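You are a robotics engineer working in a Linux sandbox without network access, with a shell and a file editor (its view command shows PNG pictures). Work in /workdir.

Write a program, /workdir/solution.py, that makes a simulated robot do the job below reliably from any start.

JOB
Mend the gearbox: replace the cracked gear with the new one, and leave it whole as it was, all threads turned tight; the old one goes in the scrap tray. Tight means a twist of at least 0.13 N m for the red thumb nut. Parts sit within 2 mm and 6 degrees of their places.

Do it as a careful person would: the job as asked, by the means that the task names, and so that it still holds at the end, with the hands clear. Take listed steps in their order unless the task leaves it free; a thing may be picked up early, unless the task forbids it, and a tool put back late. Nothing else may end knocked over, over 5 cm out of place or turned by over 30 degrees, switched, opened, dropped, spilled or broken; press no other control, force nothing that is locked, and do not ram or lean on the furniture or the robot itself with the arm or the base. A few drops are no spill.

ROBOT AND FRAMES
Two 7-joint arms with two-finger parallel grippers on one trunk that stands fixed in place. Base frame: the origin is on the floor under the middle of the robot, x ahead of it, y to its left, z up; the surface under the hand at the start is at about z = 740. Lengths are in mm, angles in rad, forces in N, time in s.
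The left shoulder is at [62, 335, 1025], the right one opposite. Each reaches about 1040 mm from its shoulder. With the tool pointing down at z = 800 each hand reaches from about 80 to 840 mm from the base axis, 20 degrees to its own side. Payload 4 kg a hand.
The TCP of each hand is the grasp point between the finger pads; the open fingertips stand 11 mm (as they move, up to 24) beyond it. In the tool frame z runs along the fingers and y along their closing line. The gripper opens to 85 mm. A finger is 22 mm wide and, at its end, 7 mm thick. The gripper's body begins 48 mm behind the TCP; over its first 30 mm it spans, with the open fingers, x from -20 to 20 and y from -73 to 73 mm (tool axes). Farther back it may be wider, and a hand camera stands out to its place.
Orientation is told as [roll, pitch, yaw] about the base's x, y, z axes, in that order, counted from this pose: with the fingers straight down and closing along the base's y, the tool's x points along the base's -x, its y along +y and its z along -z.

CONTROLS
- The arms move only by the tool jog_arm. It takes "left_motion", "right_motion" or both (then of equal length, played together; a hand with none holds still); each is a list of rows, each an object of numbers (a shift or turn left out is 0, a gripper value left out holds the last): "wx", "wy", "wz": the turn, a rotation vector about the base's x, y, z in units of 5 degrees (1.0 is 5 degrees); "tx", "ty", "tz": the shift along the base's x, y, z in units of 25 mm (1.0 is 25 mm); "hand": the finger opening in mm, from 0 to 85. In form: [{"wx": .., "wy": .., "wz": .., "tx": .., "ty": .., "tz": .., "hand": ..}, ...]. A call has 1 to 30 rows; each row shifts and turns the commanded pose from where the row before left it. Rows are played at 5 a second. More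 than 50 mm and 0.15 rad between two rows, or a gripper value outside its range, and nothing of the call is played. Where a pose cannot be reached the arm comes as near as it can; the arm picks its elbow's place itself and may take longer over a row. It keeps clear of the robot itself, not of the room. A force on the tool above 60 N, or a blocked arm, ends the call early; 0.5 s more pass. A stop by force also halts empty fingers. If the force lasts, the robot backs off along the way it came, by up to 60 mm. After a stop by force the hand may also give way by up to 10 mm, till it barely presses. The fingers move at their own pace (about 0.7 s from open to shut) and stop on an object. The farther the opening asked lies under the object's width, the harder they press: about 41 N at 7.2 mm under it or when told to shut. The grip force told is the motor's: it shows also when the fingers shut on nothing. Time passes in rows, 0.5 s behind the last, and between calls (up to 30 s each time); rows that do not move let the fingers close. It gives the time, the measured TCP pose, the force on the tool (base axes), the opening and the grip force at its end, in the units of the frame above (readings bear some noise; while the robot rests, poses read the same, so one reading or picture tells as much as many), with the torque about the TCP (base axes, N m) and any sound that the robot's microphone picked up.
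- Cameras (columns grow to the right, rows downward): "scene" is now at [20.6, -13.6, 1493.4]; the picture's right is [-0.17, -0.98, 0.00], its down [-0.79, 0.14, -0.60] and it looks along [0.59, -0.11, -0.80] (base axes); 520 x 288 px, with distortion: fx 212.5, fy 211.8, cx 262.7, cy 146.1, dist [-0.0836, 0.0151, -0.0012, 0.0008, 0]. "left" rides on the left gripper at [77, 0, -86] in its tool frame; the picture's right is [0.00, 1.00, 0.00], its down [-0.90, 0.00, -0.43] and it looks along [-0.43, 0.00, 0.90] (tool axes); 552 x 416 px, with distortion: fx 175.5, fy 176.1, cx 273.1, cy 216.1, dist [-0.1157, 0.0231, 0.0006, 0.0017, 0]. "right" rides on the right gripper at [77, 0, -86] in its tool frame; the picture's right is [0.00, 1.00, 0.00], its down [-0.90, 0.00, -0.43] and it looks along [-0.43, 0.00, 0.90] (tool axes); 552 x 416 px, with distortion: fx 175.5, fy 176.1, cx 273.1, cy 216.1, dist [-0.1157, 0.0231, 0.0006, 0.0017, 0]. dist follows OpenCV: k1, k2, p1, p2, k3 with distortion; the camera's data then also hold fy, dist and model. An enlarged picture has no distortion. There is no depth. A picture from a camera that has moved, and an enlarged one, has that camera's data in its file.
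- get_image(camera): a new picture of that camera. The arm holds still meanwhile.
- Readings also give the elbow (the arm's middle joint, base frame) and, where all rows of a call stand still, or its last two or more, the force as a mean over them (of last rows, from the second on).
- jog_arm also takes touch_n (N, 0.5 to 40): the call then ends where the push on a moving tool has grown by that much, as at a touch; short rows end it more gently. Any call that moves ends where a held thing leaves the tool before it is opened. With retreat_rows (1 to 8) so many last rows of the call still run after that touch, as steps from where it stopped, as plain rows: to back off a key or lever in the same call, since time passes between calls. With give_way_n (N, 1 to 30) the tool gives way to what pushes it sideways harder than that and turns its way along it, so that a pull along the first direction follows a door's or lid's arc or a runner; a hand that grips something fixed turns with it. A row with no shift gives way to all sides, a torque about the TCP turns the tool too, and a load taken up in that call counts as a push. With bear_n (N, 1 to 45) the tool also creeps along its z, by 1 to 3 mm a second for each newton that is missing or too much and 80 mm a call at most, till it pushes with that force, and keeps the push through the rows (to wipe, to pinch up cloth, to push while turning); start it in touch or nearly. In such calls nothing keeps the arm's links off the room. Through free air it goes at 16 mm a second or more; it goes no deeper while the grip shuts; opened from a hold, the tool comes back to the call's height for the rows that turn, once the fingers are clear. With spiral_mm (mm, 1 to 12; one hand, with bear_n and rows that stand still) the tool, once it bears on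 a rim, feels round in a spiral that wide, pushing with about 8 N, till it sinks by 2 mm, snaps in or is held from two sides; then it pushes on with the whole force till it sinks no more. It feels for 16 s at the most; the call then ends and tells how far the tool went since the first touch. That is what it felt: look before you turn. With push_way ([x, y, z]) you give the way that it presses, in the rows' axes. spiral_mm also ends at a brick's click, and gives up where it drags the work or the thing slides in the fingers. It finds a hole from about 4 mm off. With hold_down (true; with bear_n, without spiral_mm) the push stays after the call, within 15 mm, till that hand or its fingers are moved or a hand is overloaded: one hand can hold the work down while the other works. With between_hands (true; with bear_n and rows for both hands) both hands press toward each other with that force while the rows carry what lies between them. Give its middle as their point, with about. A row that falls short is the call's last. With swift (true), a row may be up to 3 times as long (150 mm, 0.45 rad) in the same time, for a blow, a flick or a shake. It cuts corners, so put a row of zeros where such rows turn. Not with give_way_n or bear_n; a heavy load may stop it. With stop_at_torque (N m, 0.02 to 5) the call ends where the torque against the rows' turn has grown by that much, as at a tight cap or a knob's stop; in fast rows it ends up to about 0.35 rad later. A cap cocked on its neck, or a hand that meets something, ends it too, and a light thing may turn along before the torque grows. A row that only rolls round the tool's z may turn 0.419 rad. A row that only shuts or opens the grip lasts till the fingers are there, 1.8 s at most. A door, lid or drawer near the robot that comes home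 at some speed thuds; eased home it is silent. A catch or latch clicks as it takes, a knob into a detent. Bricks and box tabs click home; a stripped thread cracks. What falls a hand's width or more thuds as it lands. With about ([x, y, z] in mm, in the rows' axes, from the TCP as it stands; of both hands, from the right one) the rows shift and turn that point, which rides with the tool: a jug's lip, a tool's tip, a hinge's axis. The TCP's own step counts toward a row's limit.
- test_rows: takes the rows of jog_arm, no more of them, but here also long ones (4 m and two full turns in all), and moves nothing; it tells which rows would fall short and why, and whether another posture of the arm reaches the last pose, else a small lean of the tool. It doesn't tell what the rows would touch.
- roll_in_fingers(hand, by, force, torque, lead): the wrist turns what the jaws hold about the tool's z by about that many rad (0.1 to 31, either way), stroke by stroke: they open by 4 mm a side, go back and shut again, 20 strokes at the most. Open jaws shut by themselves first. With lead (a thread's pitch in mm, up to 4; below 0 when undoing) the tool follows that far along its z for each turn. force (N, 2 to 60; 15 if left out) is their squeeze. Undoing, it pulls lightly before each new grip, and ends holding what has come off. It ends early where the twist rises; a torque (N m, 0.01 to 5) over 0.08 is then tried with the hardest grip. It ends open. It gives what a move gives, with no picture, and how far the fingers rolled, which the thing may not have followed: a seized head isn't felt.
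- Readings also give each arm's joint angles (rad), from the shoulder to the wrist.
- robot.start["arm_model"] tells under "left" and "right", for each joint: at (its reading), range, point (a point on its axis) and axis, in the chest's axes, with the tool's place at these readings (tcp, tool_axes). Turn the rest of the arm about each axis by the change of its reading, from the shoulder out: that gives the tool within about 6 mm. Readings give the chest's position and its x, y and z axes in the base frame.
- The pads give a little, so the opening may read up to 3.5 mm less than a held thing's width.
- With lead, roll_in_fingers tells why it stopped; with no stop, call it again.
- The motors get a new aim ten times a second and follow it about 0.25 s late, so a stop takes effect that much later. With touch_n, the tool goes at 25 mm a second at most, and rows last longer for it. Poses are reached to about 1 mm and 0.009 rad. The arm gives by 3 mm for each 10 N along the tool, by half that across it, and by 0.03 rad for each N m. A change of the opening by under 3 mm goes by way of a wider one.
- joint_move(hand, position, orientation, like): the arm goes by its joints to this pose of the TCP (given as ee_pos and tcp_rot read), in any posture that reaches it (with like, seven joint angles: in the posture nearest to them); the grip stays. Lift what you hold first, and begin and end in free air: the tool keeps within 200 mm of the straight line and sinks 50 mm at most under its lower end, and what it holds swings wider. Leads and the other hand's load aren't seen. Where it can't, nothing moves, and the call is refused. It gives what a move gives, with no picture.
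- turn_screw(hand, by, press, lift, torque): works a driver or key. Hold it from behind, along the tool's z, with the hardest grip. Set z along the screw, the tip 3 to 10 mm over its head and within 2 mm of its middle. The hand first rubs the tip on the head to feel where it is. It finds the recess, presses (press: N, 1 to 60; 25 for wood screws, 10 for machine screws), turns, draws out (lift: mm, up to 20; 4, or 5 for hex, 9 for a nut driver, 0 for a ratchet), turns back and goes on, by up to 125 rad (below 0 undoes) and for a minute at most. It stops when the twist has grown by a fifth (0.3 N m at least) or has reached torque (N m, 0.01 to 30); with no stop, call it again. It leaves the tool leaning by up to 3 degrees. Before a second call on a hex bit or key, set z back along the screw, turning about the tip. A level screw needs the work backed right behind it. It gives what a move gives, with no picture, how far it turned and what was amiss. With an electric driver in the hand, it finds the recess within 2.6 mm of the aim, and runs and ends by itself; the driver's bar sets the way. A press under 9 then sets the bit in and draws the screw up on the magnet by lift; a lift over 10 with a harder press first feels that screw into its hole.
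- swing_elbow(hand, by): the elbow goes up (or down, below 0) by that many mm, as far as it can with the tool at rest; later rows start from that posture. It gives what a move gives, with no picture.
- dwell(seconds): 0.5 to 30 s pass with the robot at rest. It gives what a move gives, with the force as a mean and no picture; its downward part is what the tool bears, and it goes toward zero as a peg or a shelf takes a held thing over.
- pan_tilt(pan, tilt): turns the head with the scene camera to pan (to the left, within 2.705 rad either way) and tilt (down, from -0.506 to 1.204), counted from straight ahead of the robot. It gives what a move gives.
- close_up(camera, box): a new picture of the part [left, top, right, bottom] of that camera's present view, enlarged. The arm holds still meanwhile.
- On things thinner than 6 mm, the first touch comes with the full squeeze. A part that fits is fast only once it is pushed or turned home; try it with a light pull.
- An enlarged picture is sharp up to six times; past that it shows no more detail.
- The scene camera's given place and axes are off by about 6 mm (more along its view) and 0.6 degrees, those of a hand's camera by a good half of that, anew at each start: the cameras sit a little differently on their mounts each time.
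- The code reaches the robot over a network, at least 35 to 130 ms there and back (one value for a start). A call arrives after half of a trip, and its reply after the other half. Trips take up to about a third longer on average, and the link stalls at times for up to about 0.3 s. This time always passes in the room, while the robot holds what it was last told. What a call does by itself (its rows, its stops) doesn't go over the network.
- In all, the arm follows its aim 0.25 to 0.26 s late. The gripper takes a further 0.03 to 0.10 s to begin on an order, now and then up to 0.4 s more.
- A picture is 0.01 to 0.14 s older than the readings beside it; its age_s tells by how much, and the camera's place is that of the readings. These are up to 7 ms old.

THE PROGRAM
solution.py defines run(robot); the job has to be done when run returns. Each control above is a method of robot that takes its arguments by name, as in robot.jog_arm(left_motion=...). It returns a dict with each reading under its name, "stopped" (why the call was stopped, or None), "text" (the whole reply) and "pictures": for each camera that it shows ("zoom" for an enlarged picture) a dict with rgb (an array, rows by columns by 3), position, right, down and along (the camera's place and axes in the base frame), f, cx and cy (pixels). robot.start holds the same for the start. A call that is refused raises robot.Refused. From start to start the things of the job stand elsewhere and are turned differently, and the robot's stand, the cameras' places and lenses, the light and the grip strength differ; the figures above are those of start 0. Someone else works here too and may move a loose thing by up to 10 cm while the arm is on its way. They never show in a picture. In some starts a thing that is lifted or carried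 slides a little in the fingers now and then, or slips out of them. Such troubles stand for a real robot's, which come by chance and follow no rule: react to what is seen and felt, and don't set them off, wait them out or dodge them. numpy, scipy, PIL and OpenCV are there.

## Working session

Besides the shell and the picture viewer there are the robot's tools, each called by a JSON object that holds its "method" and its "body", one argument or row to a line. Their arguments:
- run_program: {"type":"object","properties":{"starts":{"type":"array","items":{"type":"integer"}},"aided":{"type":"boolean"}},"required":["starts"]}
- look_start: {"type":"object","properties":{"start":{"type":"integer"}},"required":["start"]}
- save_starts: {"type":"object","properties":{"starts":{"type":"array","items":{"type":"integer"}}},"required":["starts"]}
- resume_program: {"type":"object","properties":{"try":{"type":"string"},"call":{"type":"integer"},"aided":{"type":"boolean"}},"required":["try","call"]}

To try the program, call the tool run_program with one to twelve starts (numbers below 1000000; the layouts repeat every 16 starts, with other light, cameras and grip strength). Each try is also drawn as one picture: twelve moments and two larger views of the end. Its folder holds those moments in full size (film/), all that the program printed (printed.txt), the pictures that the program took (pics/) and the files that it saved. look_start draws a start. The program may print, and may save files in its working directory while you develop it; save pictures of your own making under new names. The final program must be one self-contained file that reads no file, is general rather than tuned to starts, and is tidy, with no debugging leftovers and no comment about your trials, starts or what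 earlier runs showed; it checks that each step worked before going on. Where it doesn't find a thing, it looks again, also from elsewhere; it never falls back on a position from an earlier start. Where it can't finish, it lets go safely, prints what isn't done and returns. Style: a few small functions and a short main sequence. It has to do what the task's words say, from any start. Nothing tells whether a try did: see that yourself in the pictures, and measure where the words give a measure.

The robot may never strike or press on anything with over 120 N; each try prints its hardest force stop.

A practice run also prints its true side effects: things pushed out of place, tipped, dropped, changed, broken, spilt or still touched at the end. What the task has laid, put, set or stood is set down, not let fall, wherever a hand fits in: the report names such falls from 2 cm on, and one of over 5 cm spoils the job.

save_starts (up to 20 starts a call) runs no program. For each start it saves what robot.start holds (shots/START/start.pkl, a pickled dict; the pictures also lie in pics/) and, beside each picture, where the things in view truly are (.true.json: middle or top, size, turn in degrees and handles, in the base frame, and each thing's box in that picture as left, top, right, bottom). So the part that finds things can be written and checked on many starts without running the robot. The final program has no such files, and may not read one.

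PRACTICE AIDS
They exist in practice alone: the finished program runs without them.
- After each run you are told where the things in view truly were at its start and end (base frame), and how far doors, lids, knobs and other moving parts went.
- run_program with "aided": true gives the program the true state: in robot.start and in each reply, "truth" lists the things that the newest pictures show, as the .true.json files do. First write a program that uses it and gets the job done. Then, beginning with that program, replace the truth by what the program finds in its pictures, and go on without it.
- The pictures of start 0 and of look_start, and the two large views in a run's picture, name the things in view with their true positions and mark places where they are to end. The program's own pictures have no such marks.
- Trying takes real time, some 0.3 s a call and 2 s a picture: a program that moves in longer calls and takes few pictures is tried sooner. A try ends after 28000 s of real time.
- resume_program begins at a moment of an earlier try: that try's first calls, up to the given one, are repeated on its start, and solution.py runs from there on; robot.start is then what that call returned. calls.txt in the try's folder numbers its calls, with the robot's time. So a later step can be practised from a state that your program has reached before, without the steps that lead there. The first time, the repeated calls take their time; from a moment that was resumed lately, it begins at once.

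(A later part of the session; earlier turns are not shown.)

```bash
cd /workdir; sed -n 480,960p main.py
```

```text
        self.new = Part('new gear', 'yellow', 55, 55, 8, 18, 27, 9.2, SHAFTS[1], 45, seated=False)
        self.tray = Part('scrap tray', 'red', 120, 120, 28, 28, seated=False)
        self.gears = [self.green, self.cracked, self.new]
        self.parts = [*self.nuts, self.bar, self.sleeve, *self.gears, self.tray]
        self.origin, self.yaw = BENCH, ACROSS   # the gearbox's middle on the bench, and its direction
        self.taken = self.backdrop = None       # where the mat is not free, and where tall things stand on it
        self.walls = None                       # the near sides of these
        self.tilt = 0.0                         # the lean at which the hand's load is to be set down

    def seat(self, part):
        return self.origin + part.along * heading(self.yaw) + part.level * UP

    def local(self, points):
        """Along, aside and up, in the gearbox's axes."""
        return attitude(-self.yaw).apply(points - self.origin).T

    def over(self, point):
        return at_height(point, self.origin[2] + TRAVEL)

    def rise(self, level=TRAVEL):
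        """Draws the hand away from the deck's edge, lifts it to that height, and rights a flipped wrist."""
        hand = self.hand
        along, aside, height = self.local(hand.position - FINGERTIP * hand.rotation.apply(UP))
        overlap = DECK[1] + max(hand.load.breadth / 2 + 4 if hand.load else 0, 16) - abs(aside)
        if overlap > 0 and height < DECK[2] - 5 and abs(along) < DECK[0]:
            away = np.sign(aside) * overlap * heading(self.yaw + ACROSS)
            hand.go(hand.position + away + 2 * UP, step=5, touch_n=4)
        if hand.position[2] < self.origin[2] + level - 3:
            hand.go(at_height(hand.position, self.origin[2] + level), step=15)
        if abs(hand.lean) > 0.1 and not hand.load:
            hand.go(hand.position, lean=0.0)
        if hand.reading['right_joint angles'][5] < 0:
            hand.unwind([440, -50, 1090])

    def carry(self, part, goal, yaw, lean=0.0):
        """Takes the held part to over the goal, as low as it can go, so that it would not fall far."""
        def level(point):
            along, aside, _ = self.local(point + outline(part.length, part.breadth, yaw))
            gap = np.hypot(np.maximum(np.abs(along) - STUD, 0), aside).min()
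            return np.interp(gap, [38, 75], [OVER_GEARBOX, OVER_PARTS]) + part.reach + FINGERTIP

        hand = self.hand
        if max(abs(lean), abs(hand.lean), abs(yaw - hand.yaw) * (part is self.bar)) > 0.1:
            self.rise()
            hand.go(self.over(goal), yaw, lean)
        else:
            self.rise(level(hand.position))
            path = np.linspace(hand.position, goal, int(apart(hand.position, goal) / 30) + 2)[1:]
            hand.follow([at_height(point, self.origin[2] + level(point)) for point in path], yaw)

    def attempt(self, step, *parts):
        """Does a step; after a mishap it frees the hand and begins the step anew."""
        for tries_left in range(11, -1, -1):
            try:
                return step(*parts)
            except Mishap as mishap:
                print(mishap)
                self.free_hand()
                if not tries_left:
                    raise

    def free_hand(self):
        """Puts down whatever the hand holds, at worst right where it is, and lifts the hand clear."""
        hand = self.hand
        for tries_left in range(3, -1, -1):
            try:
                if hand.load and tries_left:
                    self.park(hand.load)
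                elif hand.load:
                    hand.load.place = at_height(hand.position, self.origin[2])
                    hand.lower(hand.load.place)
            except Mishap as mishap:
                print(mishap)
        hand.grip(np.clip(hand.reading['right_grip_width'] + 8, 26, 85))
        self.rise()

    # Finding things

    def find_gearbox(self):
        views = self.hand.survey(LOOKOUTS)
        found = next(filter(None, map(spot_gearbox, views)), None)
        if not found:
            found = next(filter(None, map(spot_gearbox, self.hand.survey(OTHER_LOOKOUTS))), None)
        if not found:
            raise Mishap('the gearbox is not in sight')
        middle, axis = found
        hole = self.calibrate(at_height(middle + SHAFTS[1] * axis, BENCH[2] + BAR_TOP), axis)
        self.origin, self.yaw = hole - SHAFTS[1] * axis - BAR_TOP * UP, np.arctan2(axis[1], axis[0])
        first, second = (self.nut_top(nut) for nut in self.nuts)
        if abs(apart(first, second) - 2 * STUD) > 2:
            raise Mishap('the nuts are not where the bar puts them')
        self.origin = at_height((first + second) / 2, self.origin[2])
        self.yaw = np.arctan2(*(second - first)[1::-1])
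        self.map_bench([View(view.picture, self.hand.mount) for view in views])

    def calibrate(self, middle, axis):
        """Looks at the bar's holes from all round, to learn how the camera sits. Gives the middle hole."""
        sightings = []
        for yaw, lean, aside, distance in ((ACROSS, 0, 50, 170), (ACROSS, 0, 70, 85), (ACROSS, 0.4, 40, 80),
                                           (ACROSS, -0.4, 40, 80), (ACROSS, 0, 10, 70), (0.5, 0, 70, 75),
                                           (0.5, 0, 40, 150), (2.8, 0, 40, 150), (2.8, 0, 60, 70)):
            self.hand.go(middle + attitude(yaw, lean).apply([aside, 0, distance]), yaw, lean)
            view = self.hand.look(middle, 58 if sightings else 75)
            holes = shaft_holes(view, middle, axis)
            if holes is not None:
                sightings.append((view.picture, view.project(holes)))
                middle = holes[1] if len(sightings) == 1 else middle
        self.hand.mount, hole = solve_mount(sightings, middle, axis)
        return hole

    def nut_top(self, nut):
        top = self.seat(nut) + nut.height * UP
        self.hand.go(self.over(top + 60 * heading(ACROSS)), ACROSS, 0.0)
        circles = self.hand.look(top, 25).circles(top, 10, 9.8, tint=(-1, 1, 0))
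        if not circles:
            raise Mishap('a thumb nut is not on its stud')
        return circles[0]

    def map_bench(self, views):
        """Notes where the mat is free, what stands behind it and to its right, and where the loose things lie."""
        plans = [view.plan(self.origin, 520, 4) for view in views]
        points = plans[0][1].reshape(-1, 3)
        mat = np.any([morph(colour_mask(rgb, 'mat'), cv2.MORPH_OPEN, 3) for rgb, _ in plans], 0)
        border, taken = morph(mat, cv2.MORPH_GRADIENT, 3).ravel(), morph(~mat, cv2.MORPH_OPEN, 3).ravel() > 0
        self.taken = cKDTree(points[taken])
        for part in self.parts:
            part.place, part.angle = self.seat(part), self.yaw
        for part in (self.new, self.tray):
            for blob in self.candidates(part, views)[:1]:
                part.place, part.angle = blob.centre - part.rim * UP, blob.angle
                taken &= np.abs(attitude(-part.angle).apply(points - part.place)).max(1) > part.length / 2 + 25
        along, aside, _ = self.local(points)
        tall = taken & ((aside < -52) | (along < -390))
        self.taken, self.backdrop = cKDTree(points[taken]), cKDTree(points[tall])
        self.walls = np.vstack([points[tall & (border > 0)][::2] + height * UP for height in (30, 120, 220)])

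    def candidates(self, part, views):
        """What the wide views show on the mat that is something like that part, the likeliest first."""
        around = (0.7 * part.length + 12) * outline(2, 2) - part.rim * UP
        blobs = [blob for view in views for blob in view.blobs(part.colour, self.origin + part.rim * UP, 500, 1.2)
                 if 0.7 * part.length - 4 < blob.length < 1.2 * part.length + 16
                 and blob.breadth < 1.2 * part.breadth + 16
                 and np.mean(self.taken.query(blob.centre + around)[0] > 3) > 0.4]
        blobs.sort(key=lambda blob: abs(blob.breadth - part.breadth) + apart(blob.centre, part.place) / 60)
        found = []
        for blob in blobs:
            if all(apart(blob.centre, other.centre) > 20 for other in found):
                found.append(blob)
        return found[:4]

    def guesses(self, part):
        """Where to look for a part: where it was, where wide views show its like, about the deck, in the tray."""
        yield part.place
        yield from (blob.centre for blob in self.candidates(part, self.hand.survey(LOOKOUTS)))
        yield from self.origin + attitude(self.yaw).apply(list(product((0, -80, 80), (0, 140), [0])))
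        yield self.tray.place
        yield from (blob.centre for blob in self.candidates(part, self.hand.survey(OTHER_LOOKOUTS)))

    def locate(self, part):
        if not any(self.close_in(part, guess) for guess in self.guesses(part)) and not self.peek(part):
            part.seated = True
            raise Mishap(f'the {part.name} is not in sight')

    def close_in(self, part, guess):
        """Brings the camera straight over the part, if that lies near the guess, and notes how it lies."""
        for _ in range(4):
            if self.backdrop.query(at_height(guess + CAMERA * heading(ACROSS), self.origin[2]))[0] < 40:
                return False
            on_deck = part.small and np.all(np.abs(self.local(guess))[:2] < DECK[:2])
            top = at_height(guess, self.origin[2] + on_deck * DECK[2] + part.rim)
            blob = self.sight(part, top)
            if blob is None:
                return False
            guess = blob.centre - part.rim * UP
            if apart(guess, top) < 8:
                part.toppled = part.length < 100 and blob.length > 1.25 * blob.breadth
                part.inverted &= apart(guess, part.place) < 25
                part.place = at_height(guess, top[2] - part.rim) if part.awry else guess
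                part.angle = blob.angle + ACROSS * (part.toppled and part.height < part.breadth)
                return True
        return False

    def sight(self, part, top):
        """What is like the part and nearest to that point in a close view, but is not known as another part."""
        if part is self.bar:
            self.hand.go(self.over(top + 45 * heading(ACROSS)) + 40 * UP, ACROSS, 0.0)
            return spot_bar(self.hand.look(top, 160), top)
        self.hand.go(self.over(top + CAMERA * heading(ACROSS)), ACROSS, 0.0)
        view = self.hand.look(top, part.length / 2 + 60)
        blobs = (spot_gears if part in self.gears else spot_shapes)(view, part, top)
        blobs += spot_bores(view, part, top) if part in self.nuts else []
        twins = [other for other in self.parts if other is not part and other.colour == part.colour]
        blobs = [blob for blob in blobs if all(apart(blob.centre, twin.place) > 6 for twin in twins)]
        return min(blobs, key=lambda blob: apart(blob.centre, top), default=None)

    def peek(self, part):
        """Looks in under the deck from the front, and notes the part's place if it is there."""
        front, axis = heading(self.yaw + ACROSS), heading(self.yaw)
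        edge = self.origin + DECK[1] * front + 7 * UP
        lookout = edge + 110 * front + 52 * axis + 65 * UP
        self.hand.go(self.over(lookout), self.yaw, 0.0)
        self.hand.lower(lookout)
        blobs = [blob for centre in (edge - 48 * axis, edge + 48 * axis)
                 for blob in self.hand.look(centre, 70).blobs(part.colour, centre, 70, 0.4, grain=9)
                 if abs((blob.centre - edge) @ front) < 24 and 0.7 * part.length < blob.length < part.length + 24]
        self.rise()
        if blobs:
            part.place = max(blobs, key=lambda blob: blob.length * blob.breadth).centre - 7 * UP
            part.toppled, part.angle = part.small, self.yaw + ACROSS
        return bool(blobs)

    # Planning

    def obstacles(self, part):
        """Points on everything that the hand must keep off while it handles that part."""
        fixtures = [self.origin + along * heading(self.yaw) + height * UP + outline(length, breadth, self.yaw)
                    for along, length, breadth, height in FIXTURES]
        others = [other for other in self.parts if other is not part]
        rims = [other.place + other.rim * UP + outline(other.length, other.breadth, other.angle) for other in others]
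        hubs = [other.place + other.height * UP + outline(other.width, other.width) for other in others if other.width]
        return np.vstack([self.walls, *fixtures, *rims, *hubs])

    def way_in(self, part, place, yaw, lean):
        """The TCP's way to the part: down from above, and for the last bit along the fingers."""
        tcp = tcp_for(part, place, yaw, lean)
        near = tcp + 35 * attitude(yaw, lean).apply(UP)
        return self.over(near), near, tcp

    def choose(self, part, options):
        """Of the (cost, place, yaw, lean), the best that leaves the hand room and that the arm can reach."""
        def total(option):
            cost, place, yaw, lean = option
            wrist = tcp_for(part, place, yaw, lean) + WRIST * attitude(yaw, lean).apply(UP)
            stretch = np.linalg.norm(wrist - SHOULDER)
            strain = 20 * max(FOLDED_ARM - stretch, 0) + abs(lean) * max(stretch - 600, 0) + 10 * abs(yaw - ACROSS)
            return cost + strain + crowding(obstacles, part, place, yaw, lean)

        obstacles = self.obstacles(part)
        for _, *pose in sorted(options, key=total)[:150]:
            if self.hand.can_go(self.way_in(part, *pose), *pose[1:]):
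                return pose
        raise Mishap(f'the arm finds no way with the {part.name}')

    def grips(self, part, place):
        """The ways to hold the part there. One that is to be tipped is best taken leaning back, from its side."""
        def cost(yaw, lean):
            skew = abs(np.sin(yaw - part.angle)) + abs(np.sin(2 * (yaw - part.angle)))
            return 150 * skew * part.toppled + 200 * abs(lean - best_lean)

        best_lean = part.awry * (-0.42 if part.small else GEAR_TIP[0])
        yaws = part.angle + np.arange(-2 * np.pi, 2 * np.pi, np.pi if part is self.bar else np.pi / 16)
        leans = np.arange(min(best_lean, -0.48), 1.15, 0.06).round(2)
        return [(cost(yaw, lean), place, yaw, lean) for yaw in yaws if -0.05 < yaw < 3.6 for lean in leans]

    def free_spots(self, part):
        """Places on the mat with room for the part, at the least cost if near its seat and well clear of all else."""
        spots = self.origin + np.mgrid[-240:-89:10, -360:360:15, 0:1].reshape(3, -1).T
        spots = spots[np.hypot(*(spots - SHOULDER).T[:2]) > 345]
        edges = spots[:, None] + outline(part.length, part.breadth, self.yaw)
        others = [at_height(other.place, self.origin[2]) + scale * outline(other.length, other.breadth, other.angle)
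                  for other in self.parts if other is not part or part.toppled for scale in (1, 0.67, 0.33)]
        wide, room = (tree.query(edges)[0].min(1) for tree in (self.taken, cKDTree(np.vstack(others))))
        costs = 0.3 * np.linalg.norm(spots - self.seat(part), axis=1) - np.minimum(wide, 100) - 4 * np.minimum(room, 32)
        obstacles, free = self.obstacles(part), np.flatnonzero(np.minimum(wide, room) > 15)
        return [(costs[i] + crowding(obstacles, part, spots[i], self.yaw), spots[i]) for i in free]

    # Handling

    def rake(self, bar):
        """Where the deck leaves a finger no room behind the bar, draws the bar out with the shut fingers on top."""
        along, aside, height = self.local(bar.place + outline(bar.length, bar.breadth, bar.angle))
        if height[0] < 1 and np.any((np.abs(along) < DECK[0]) & (np.abs(aside) < DECK[1] + 24)):
            hand, away = self.hand, np.sign(aside.mean()) * heading(self.yaw + ACROSS)
            spot = bar.place + max(DECK[1] + 18 - abs(aside.mean()), 0) * away
            hand.grip(0)
            hand.go(self.over(spot), self.yaw - ACROSS, 0.0)
            hand.lower(spot + FINGERTIP * UP)
            hand.play([row(4 * away)] * 10, bear_n=8)
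            self.rise()
            raise Mishap('the bar lay too near the deck')

    def grasp(self, part):
        """Grips the part on its seat or wherever it lies. Tells whether the grip is square."""
        hand, place, yaw, lean = self.hand, self.seat(part), self.yaw, 0.0
        if not part.seated:
            self.locate(part)
            if part is self.bar:
                self.rake(part)
            place, yaw, lean = self.choose(part, self.grips(part, part.place))
        above, near, tcp = self.way_in(part, place, yaw, lean)
        hand.grip(part.opening)
        if hand.go(above, yaw, lean, **({} if part.seated else {'touch_n': 6})) or hand.lower(near, yaw=yaw, lean=lean):
            raise Mishap(f'the way to the {part.name} is blocked')
        short = hand.lower(tcp, yaw=yaw, lean=lean)
        hand.settle(tcp + (short > 1) * (short + 1.5) * (near - tcp) / (near - tcp)[2], yaw, lean)
        hand.grip(0)
        if not hand.holds(part):
            part.seated, part.inverted = False, part in self.gears and not (part.seated or part.awry)
            raise Mishap(f'the fingers missed the {part.name}')
        if part.seated and part in self.nuts:
            self.unscrew(part)
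        hand.load, self.tilt = part, lean
        if part.awry and lean < -0.33:
            self.tilt = lean + ACROSS if part.small else GEAR_TIP[1]
        return short <= 1 and (part.seated or not (lean or part.awry or place[2] > self.origin[2] + 1))

    def take(self, part):
        if not self.grasp(part):
            raise Mishap(f'the {part.name} needs a fresh grip')

    def set_down(self, part, place, yaw, lean):
        hand, tcp = self.hand, tcp_for(part, place, yaw, lean)
        self.carry(part, tcp, yaw, lean)
        if hand.lower(tcp + 12 * UP, yaw=yaw, lean=lean) or hand.lower(tcp - 6 * UP, 3, yaw=yaw, lean=lean) > 12:
            self.taken = cKDTree(np.vstack([self.taken.data, place]))
            raise Mishap(f'something is in the way of the {part.name}')
        hand.grip(part.opening)
        part.place, part.angle, part.seated = place, yaw, False
        self.rise()

    def park(self, part):
        """Sets the held part down on a free spot; one that lay awry it tips over, if the grip allows."""
        yaws = [self.yaw] if part is self.bar else np.arange(0.6, 3, 0.3) if self.tilt else [self.hand.yaw]
        options = [(cost, spot, yaw, self.tilt) for cost, spot in self.free_spots(part) for yaw in yaws]
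        self.set_down(part, *self.choose(part, options))
        part.inverted &= self.tilt < 1

    def slide_on(self, part):
        """Lowers the held part onto its seat, feeling for the shaft and rocking it till its teeth mesh."""
        hand, tcp = self.hand, tcp_for(part, self.seat(part), self.yaw)
        rock = 0.005 if part is self.bar else 0.1
        self.carry(part, tcp, self.yaw)
        hand.settle(tcp + (SHAFT_TOP - part.level + (20 if part is self.bar else 12)) * UP, self.yaw)
        for angle in [rock] * 4 + [-rock] * 7 + [None]:
            hand.lower(at_height(hand.position, tcp[2] - 7), step=3)
            gap = hand.position[2] - tcp[2]
            if -5 < gap < 1.5:
                return
            if angle is None or gap < 0:
                break
            if gap > SHAFT_TOP - part.level - 3:
                hand.play([{}] * 3, bear_n=6, spiral_mm=3)
            else:
                hand.play(spin(angle, 0.03), bear_n=4)
        raise Mishap(f'the {part.name} does not go down to its seat')

    def regrip(self, nut, yaw, turned):
        """Opens, swings round to that yaw, and gives the rows that grip the nut, undone that far, squarely."""
        hand = self.hand
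        hand.play([{'hand': 29.0}] + spin(yaw - hand.yaw))
        tcp = tcp_for(nut, self.seat(nut), yaw) + turned / (2 * np.pi) * UP
        level = (attitude(hand.yaw) * hand.rotation.inv()).as_rotvec()
        return [row(0.5 * (tcp - hand.position), 0.3 * level), {'hand': 0.0}]

    def unscrew(self, nut):
        """Turns the nut up, stroke by stroke, till it follows a light pull."""
        for stroke in range(24):
            fast = self.hand.tug(self.regrip(nut, LOW_YAW, min(stroke, 15) * STROKE) + spin(STROKE))
            if not self.hand.holds(nut):
                break
            if not fast:
                return
        raise Mishap('the thumb nut does not come off')

    def start_thread(self, nut):
        """Turns the held nut on the tip of its stud till the thread has caught."""
        hand, tcp = self.hand, tcp_for(nut, self.seat(nut), self.yaw)
        self.carry(nut, tcp, LOW_YAW + STROKE)
        for _ in range(3):
            hand.settle(tcp + 16 * UP, LOW_YAW + STROKE)
            gap = hand.lower(tcp, step=3)
            if gap < 2:
                nut.inverted = True
                raise Mishap('the thumb nut is upside down')
            if gap > 9:
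                break
            hand.play(spin(-STROKE), bear_n=5)
            if hand.tug([]):
                hand.load = None
                return
        raise Mishap('the thumb nut does not catch its thread')

    def screw_on(self, nut):
        """Runs the nut down in strokes, then rolls it till it has stood the full twist twice in a row."""
        hand, turned, stands = self.hand, STROKE, 0
        self.start_thread(nut)
        for _ in range(22):
            if turned < THREAD:
                rows = self.regrip(nut, LOW_YAW + STROKE, THREAD + 3 - turned)
                hand.play(rows + spin(-STROKE) + [{}], stop_at_torque=TIGHT)
                turned += (LOW_YAW + STROKE - hand.yaw) * hand.holds(nut)
        if turned < THREAD:
            raise Mishap('the thumb nut does not run down its thread')
        for _ in range(16):
            hand.play(self.regrip(nut, 2.0, 0))
            if not hand.holds(nut):
                break
            hand.reading = hand.robot.roll_in_fingers(hand='right', by=2.0, lead=1.0, force=30, torque=TIGHT)
            stands = stands + 1 if 'rose to the torque asked for' in hand.reading['text'] else 0
            if stands == 3 or stands == 2 and hand.reading['fingers rolled'] < 0.3:
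                return
        raise Mishap('the thumb nut does not get tight')

    # Steps

    def take_off(self, part):
        self.grasp(part)
        self.park(part)

    def scrap(self, gear):
        self.locate(self.tray)
        self.take(gear)
        self.set_down(gear, *self.choose(gear, self.grips(gear, self.tray.place + TRAY_FLOOR * UP)))
        self.locate(self.tray)
        self.close_in(gear, self.tray.place)
        if apart(gear.place, self.tray.place) > 42:
            raise Mishap(f'the {gear.name} is not in the tray')

    def put_on(self, part):
        self.take(part)
        part.seated = True
        if part in self.nuts:
            self.screw_on(part)
        else:
            self.slide_on(part)
        self.hand.grip(part.opening)
        part.place, part.angle = self.seat(part), self.yaw
        self.rise()


def run(robot):
    job = Job(robot)
    steps = [(job.find_gearbox,)]
    steps += [(job.take_off, part) for part in (*job.nuts, job.bar, job.sleeve, job.green)]
    steps += [(job.scrap, job.cracked)]
    steps += [(job.put_on, part) for part in (job.new, job.green, job.sleeve, job.bar, *job.nuts)]
    try:
        take_up_posture(job.hand)
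        while steps:
            job.attempt(*steps[0])
            steps.pop(0)
        print('The gearbox is mended and the cracked gear lies in the scrap tray.')
    except (Mishap, robot.Refused) as reason:
        print(f'Stopped: {reason}. Not done:')
        for step, *parts in steps:
            print(' ', step.__name__.replace('_', ' '), *(part.name for part in parts))
        job.free_hand()
    job.hand.go(np.array(LOOKOUTS[0]), ACROSS, 0.0)
```

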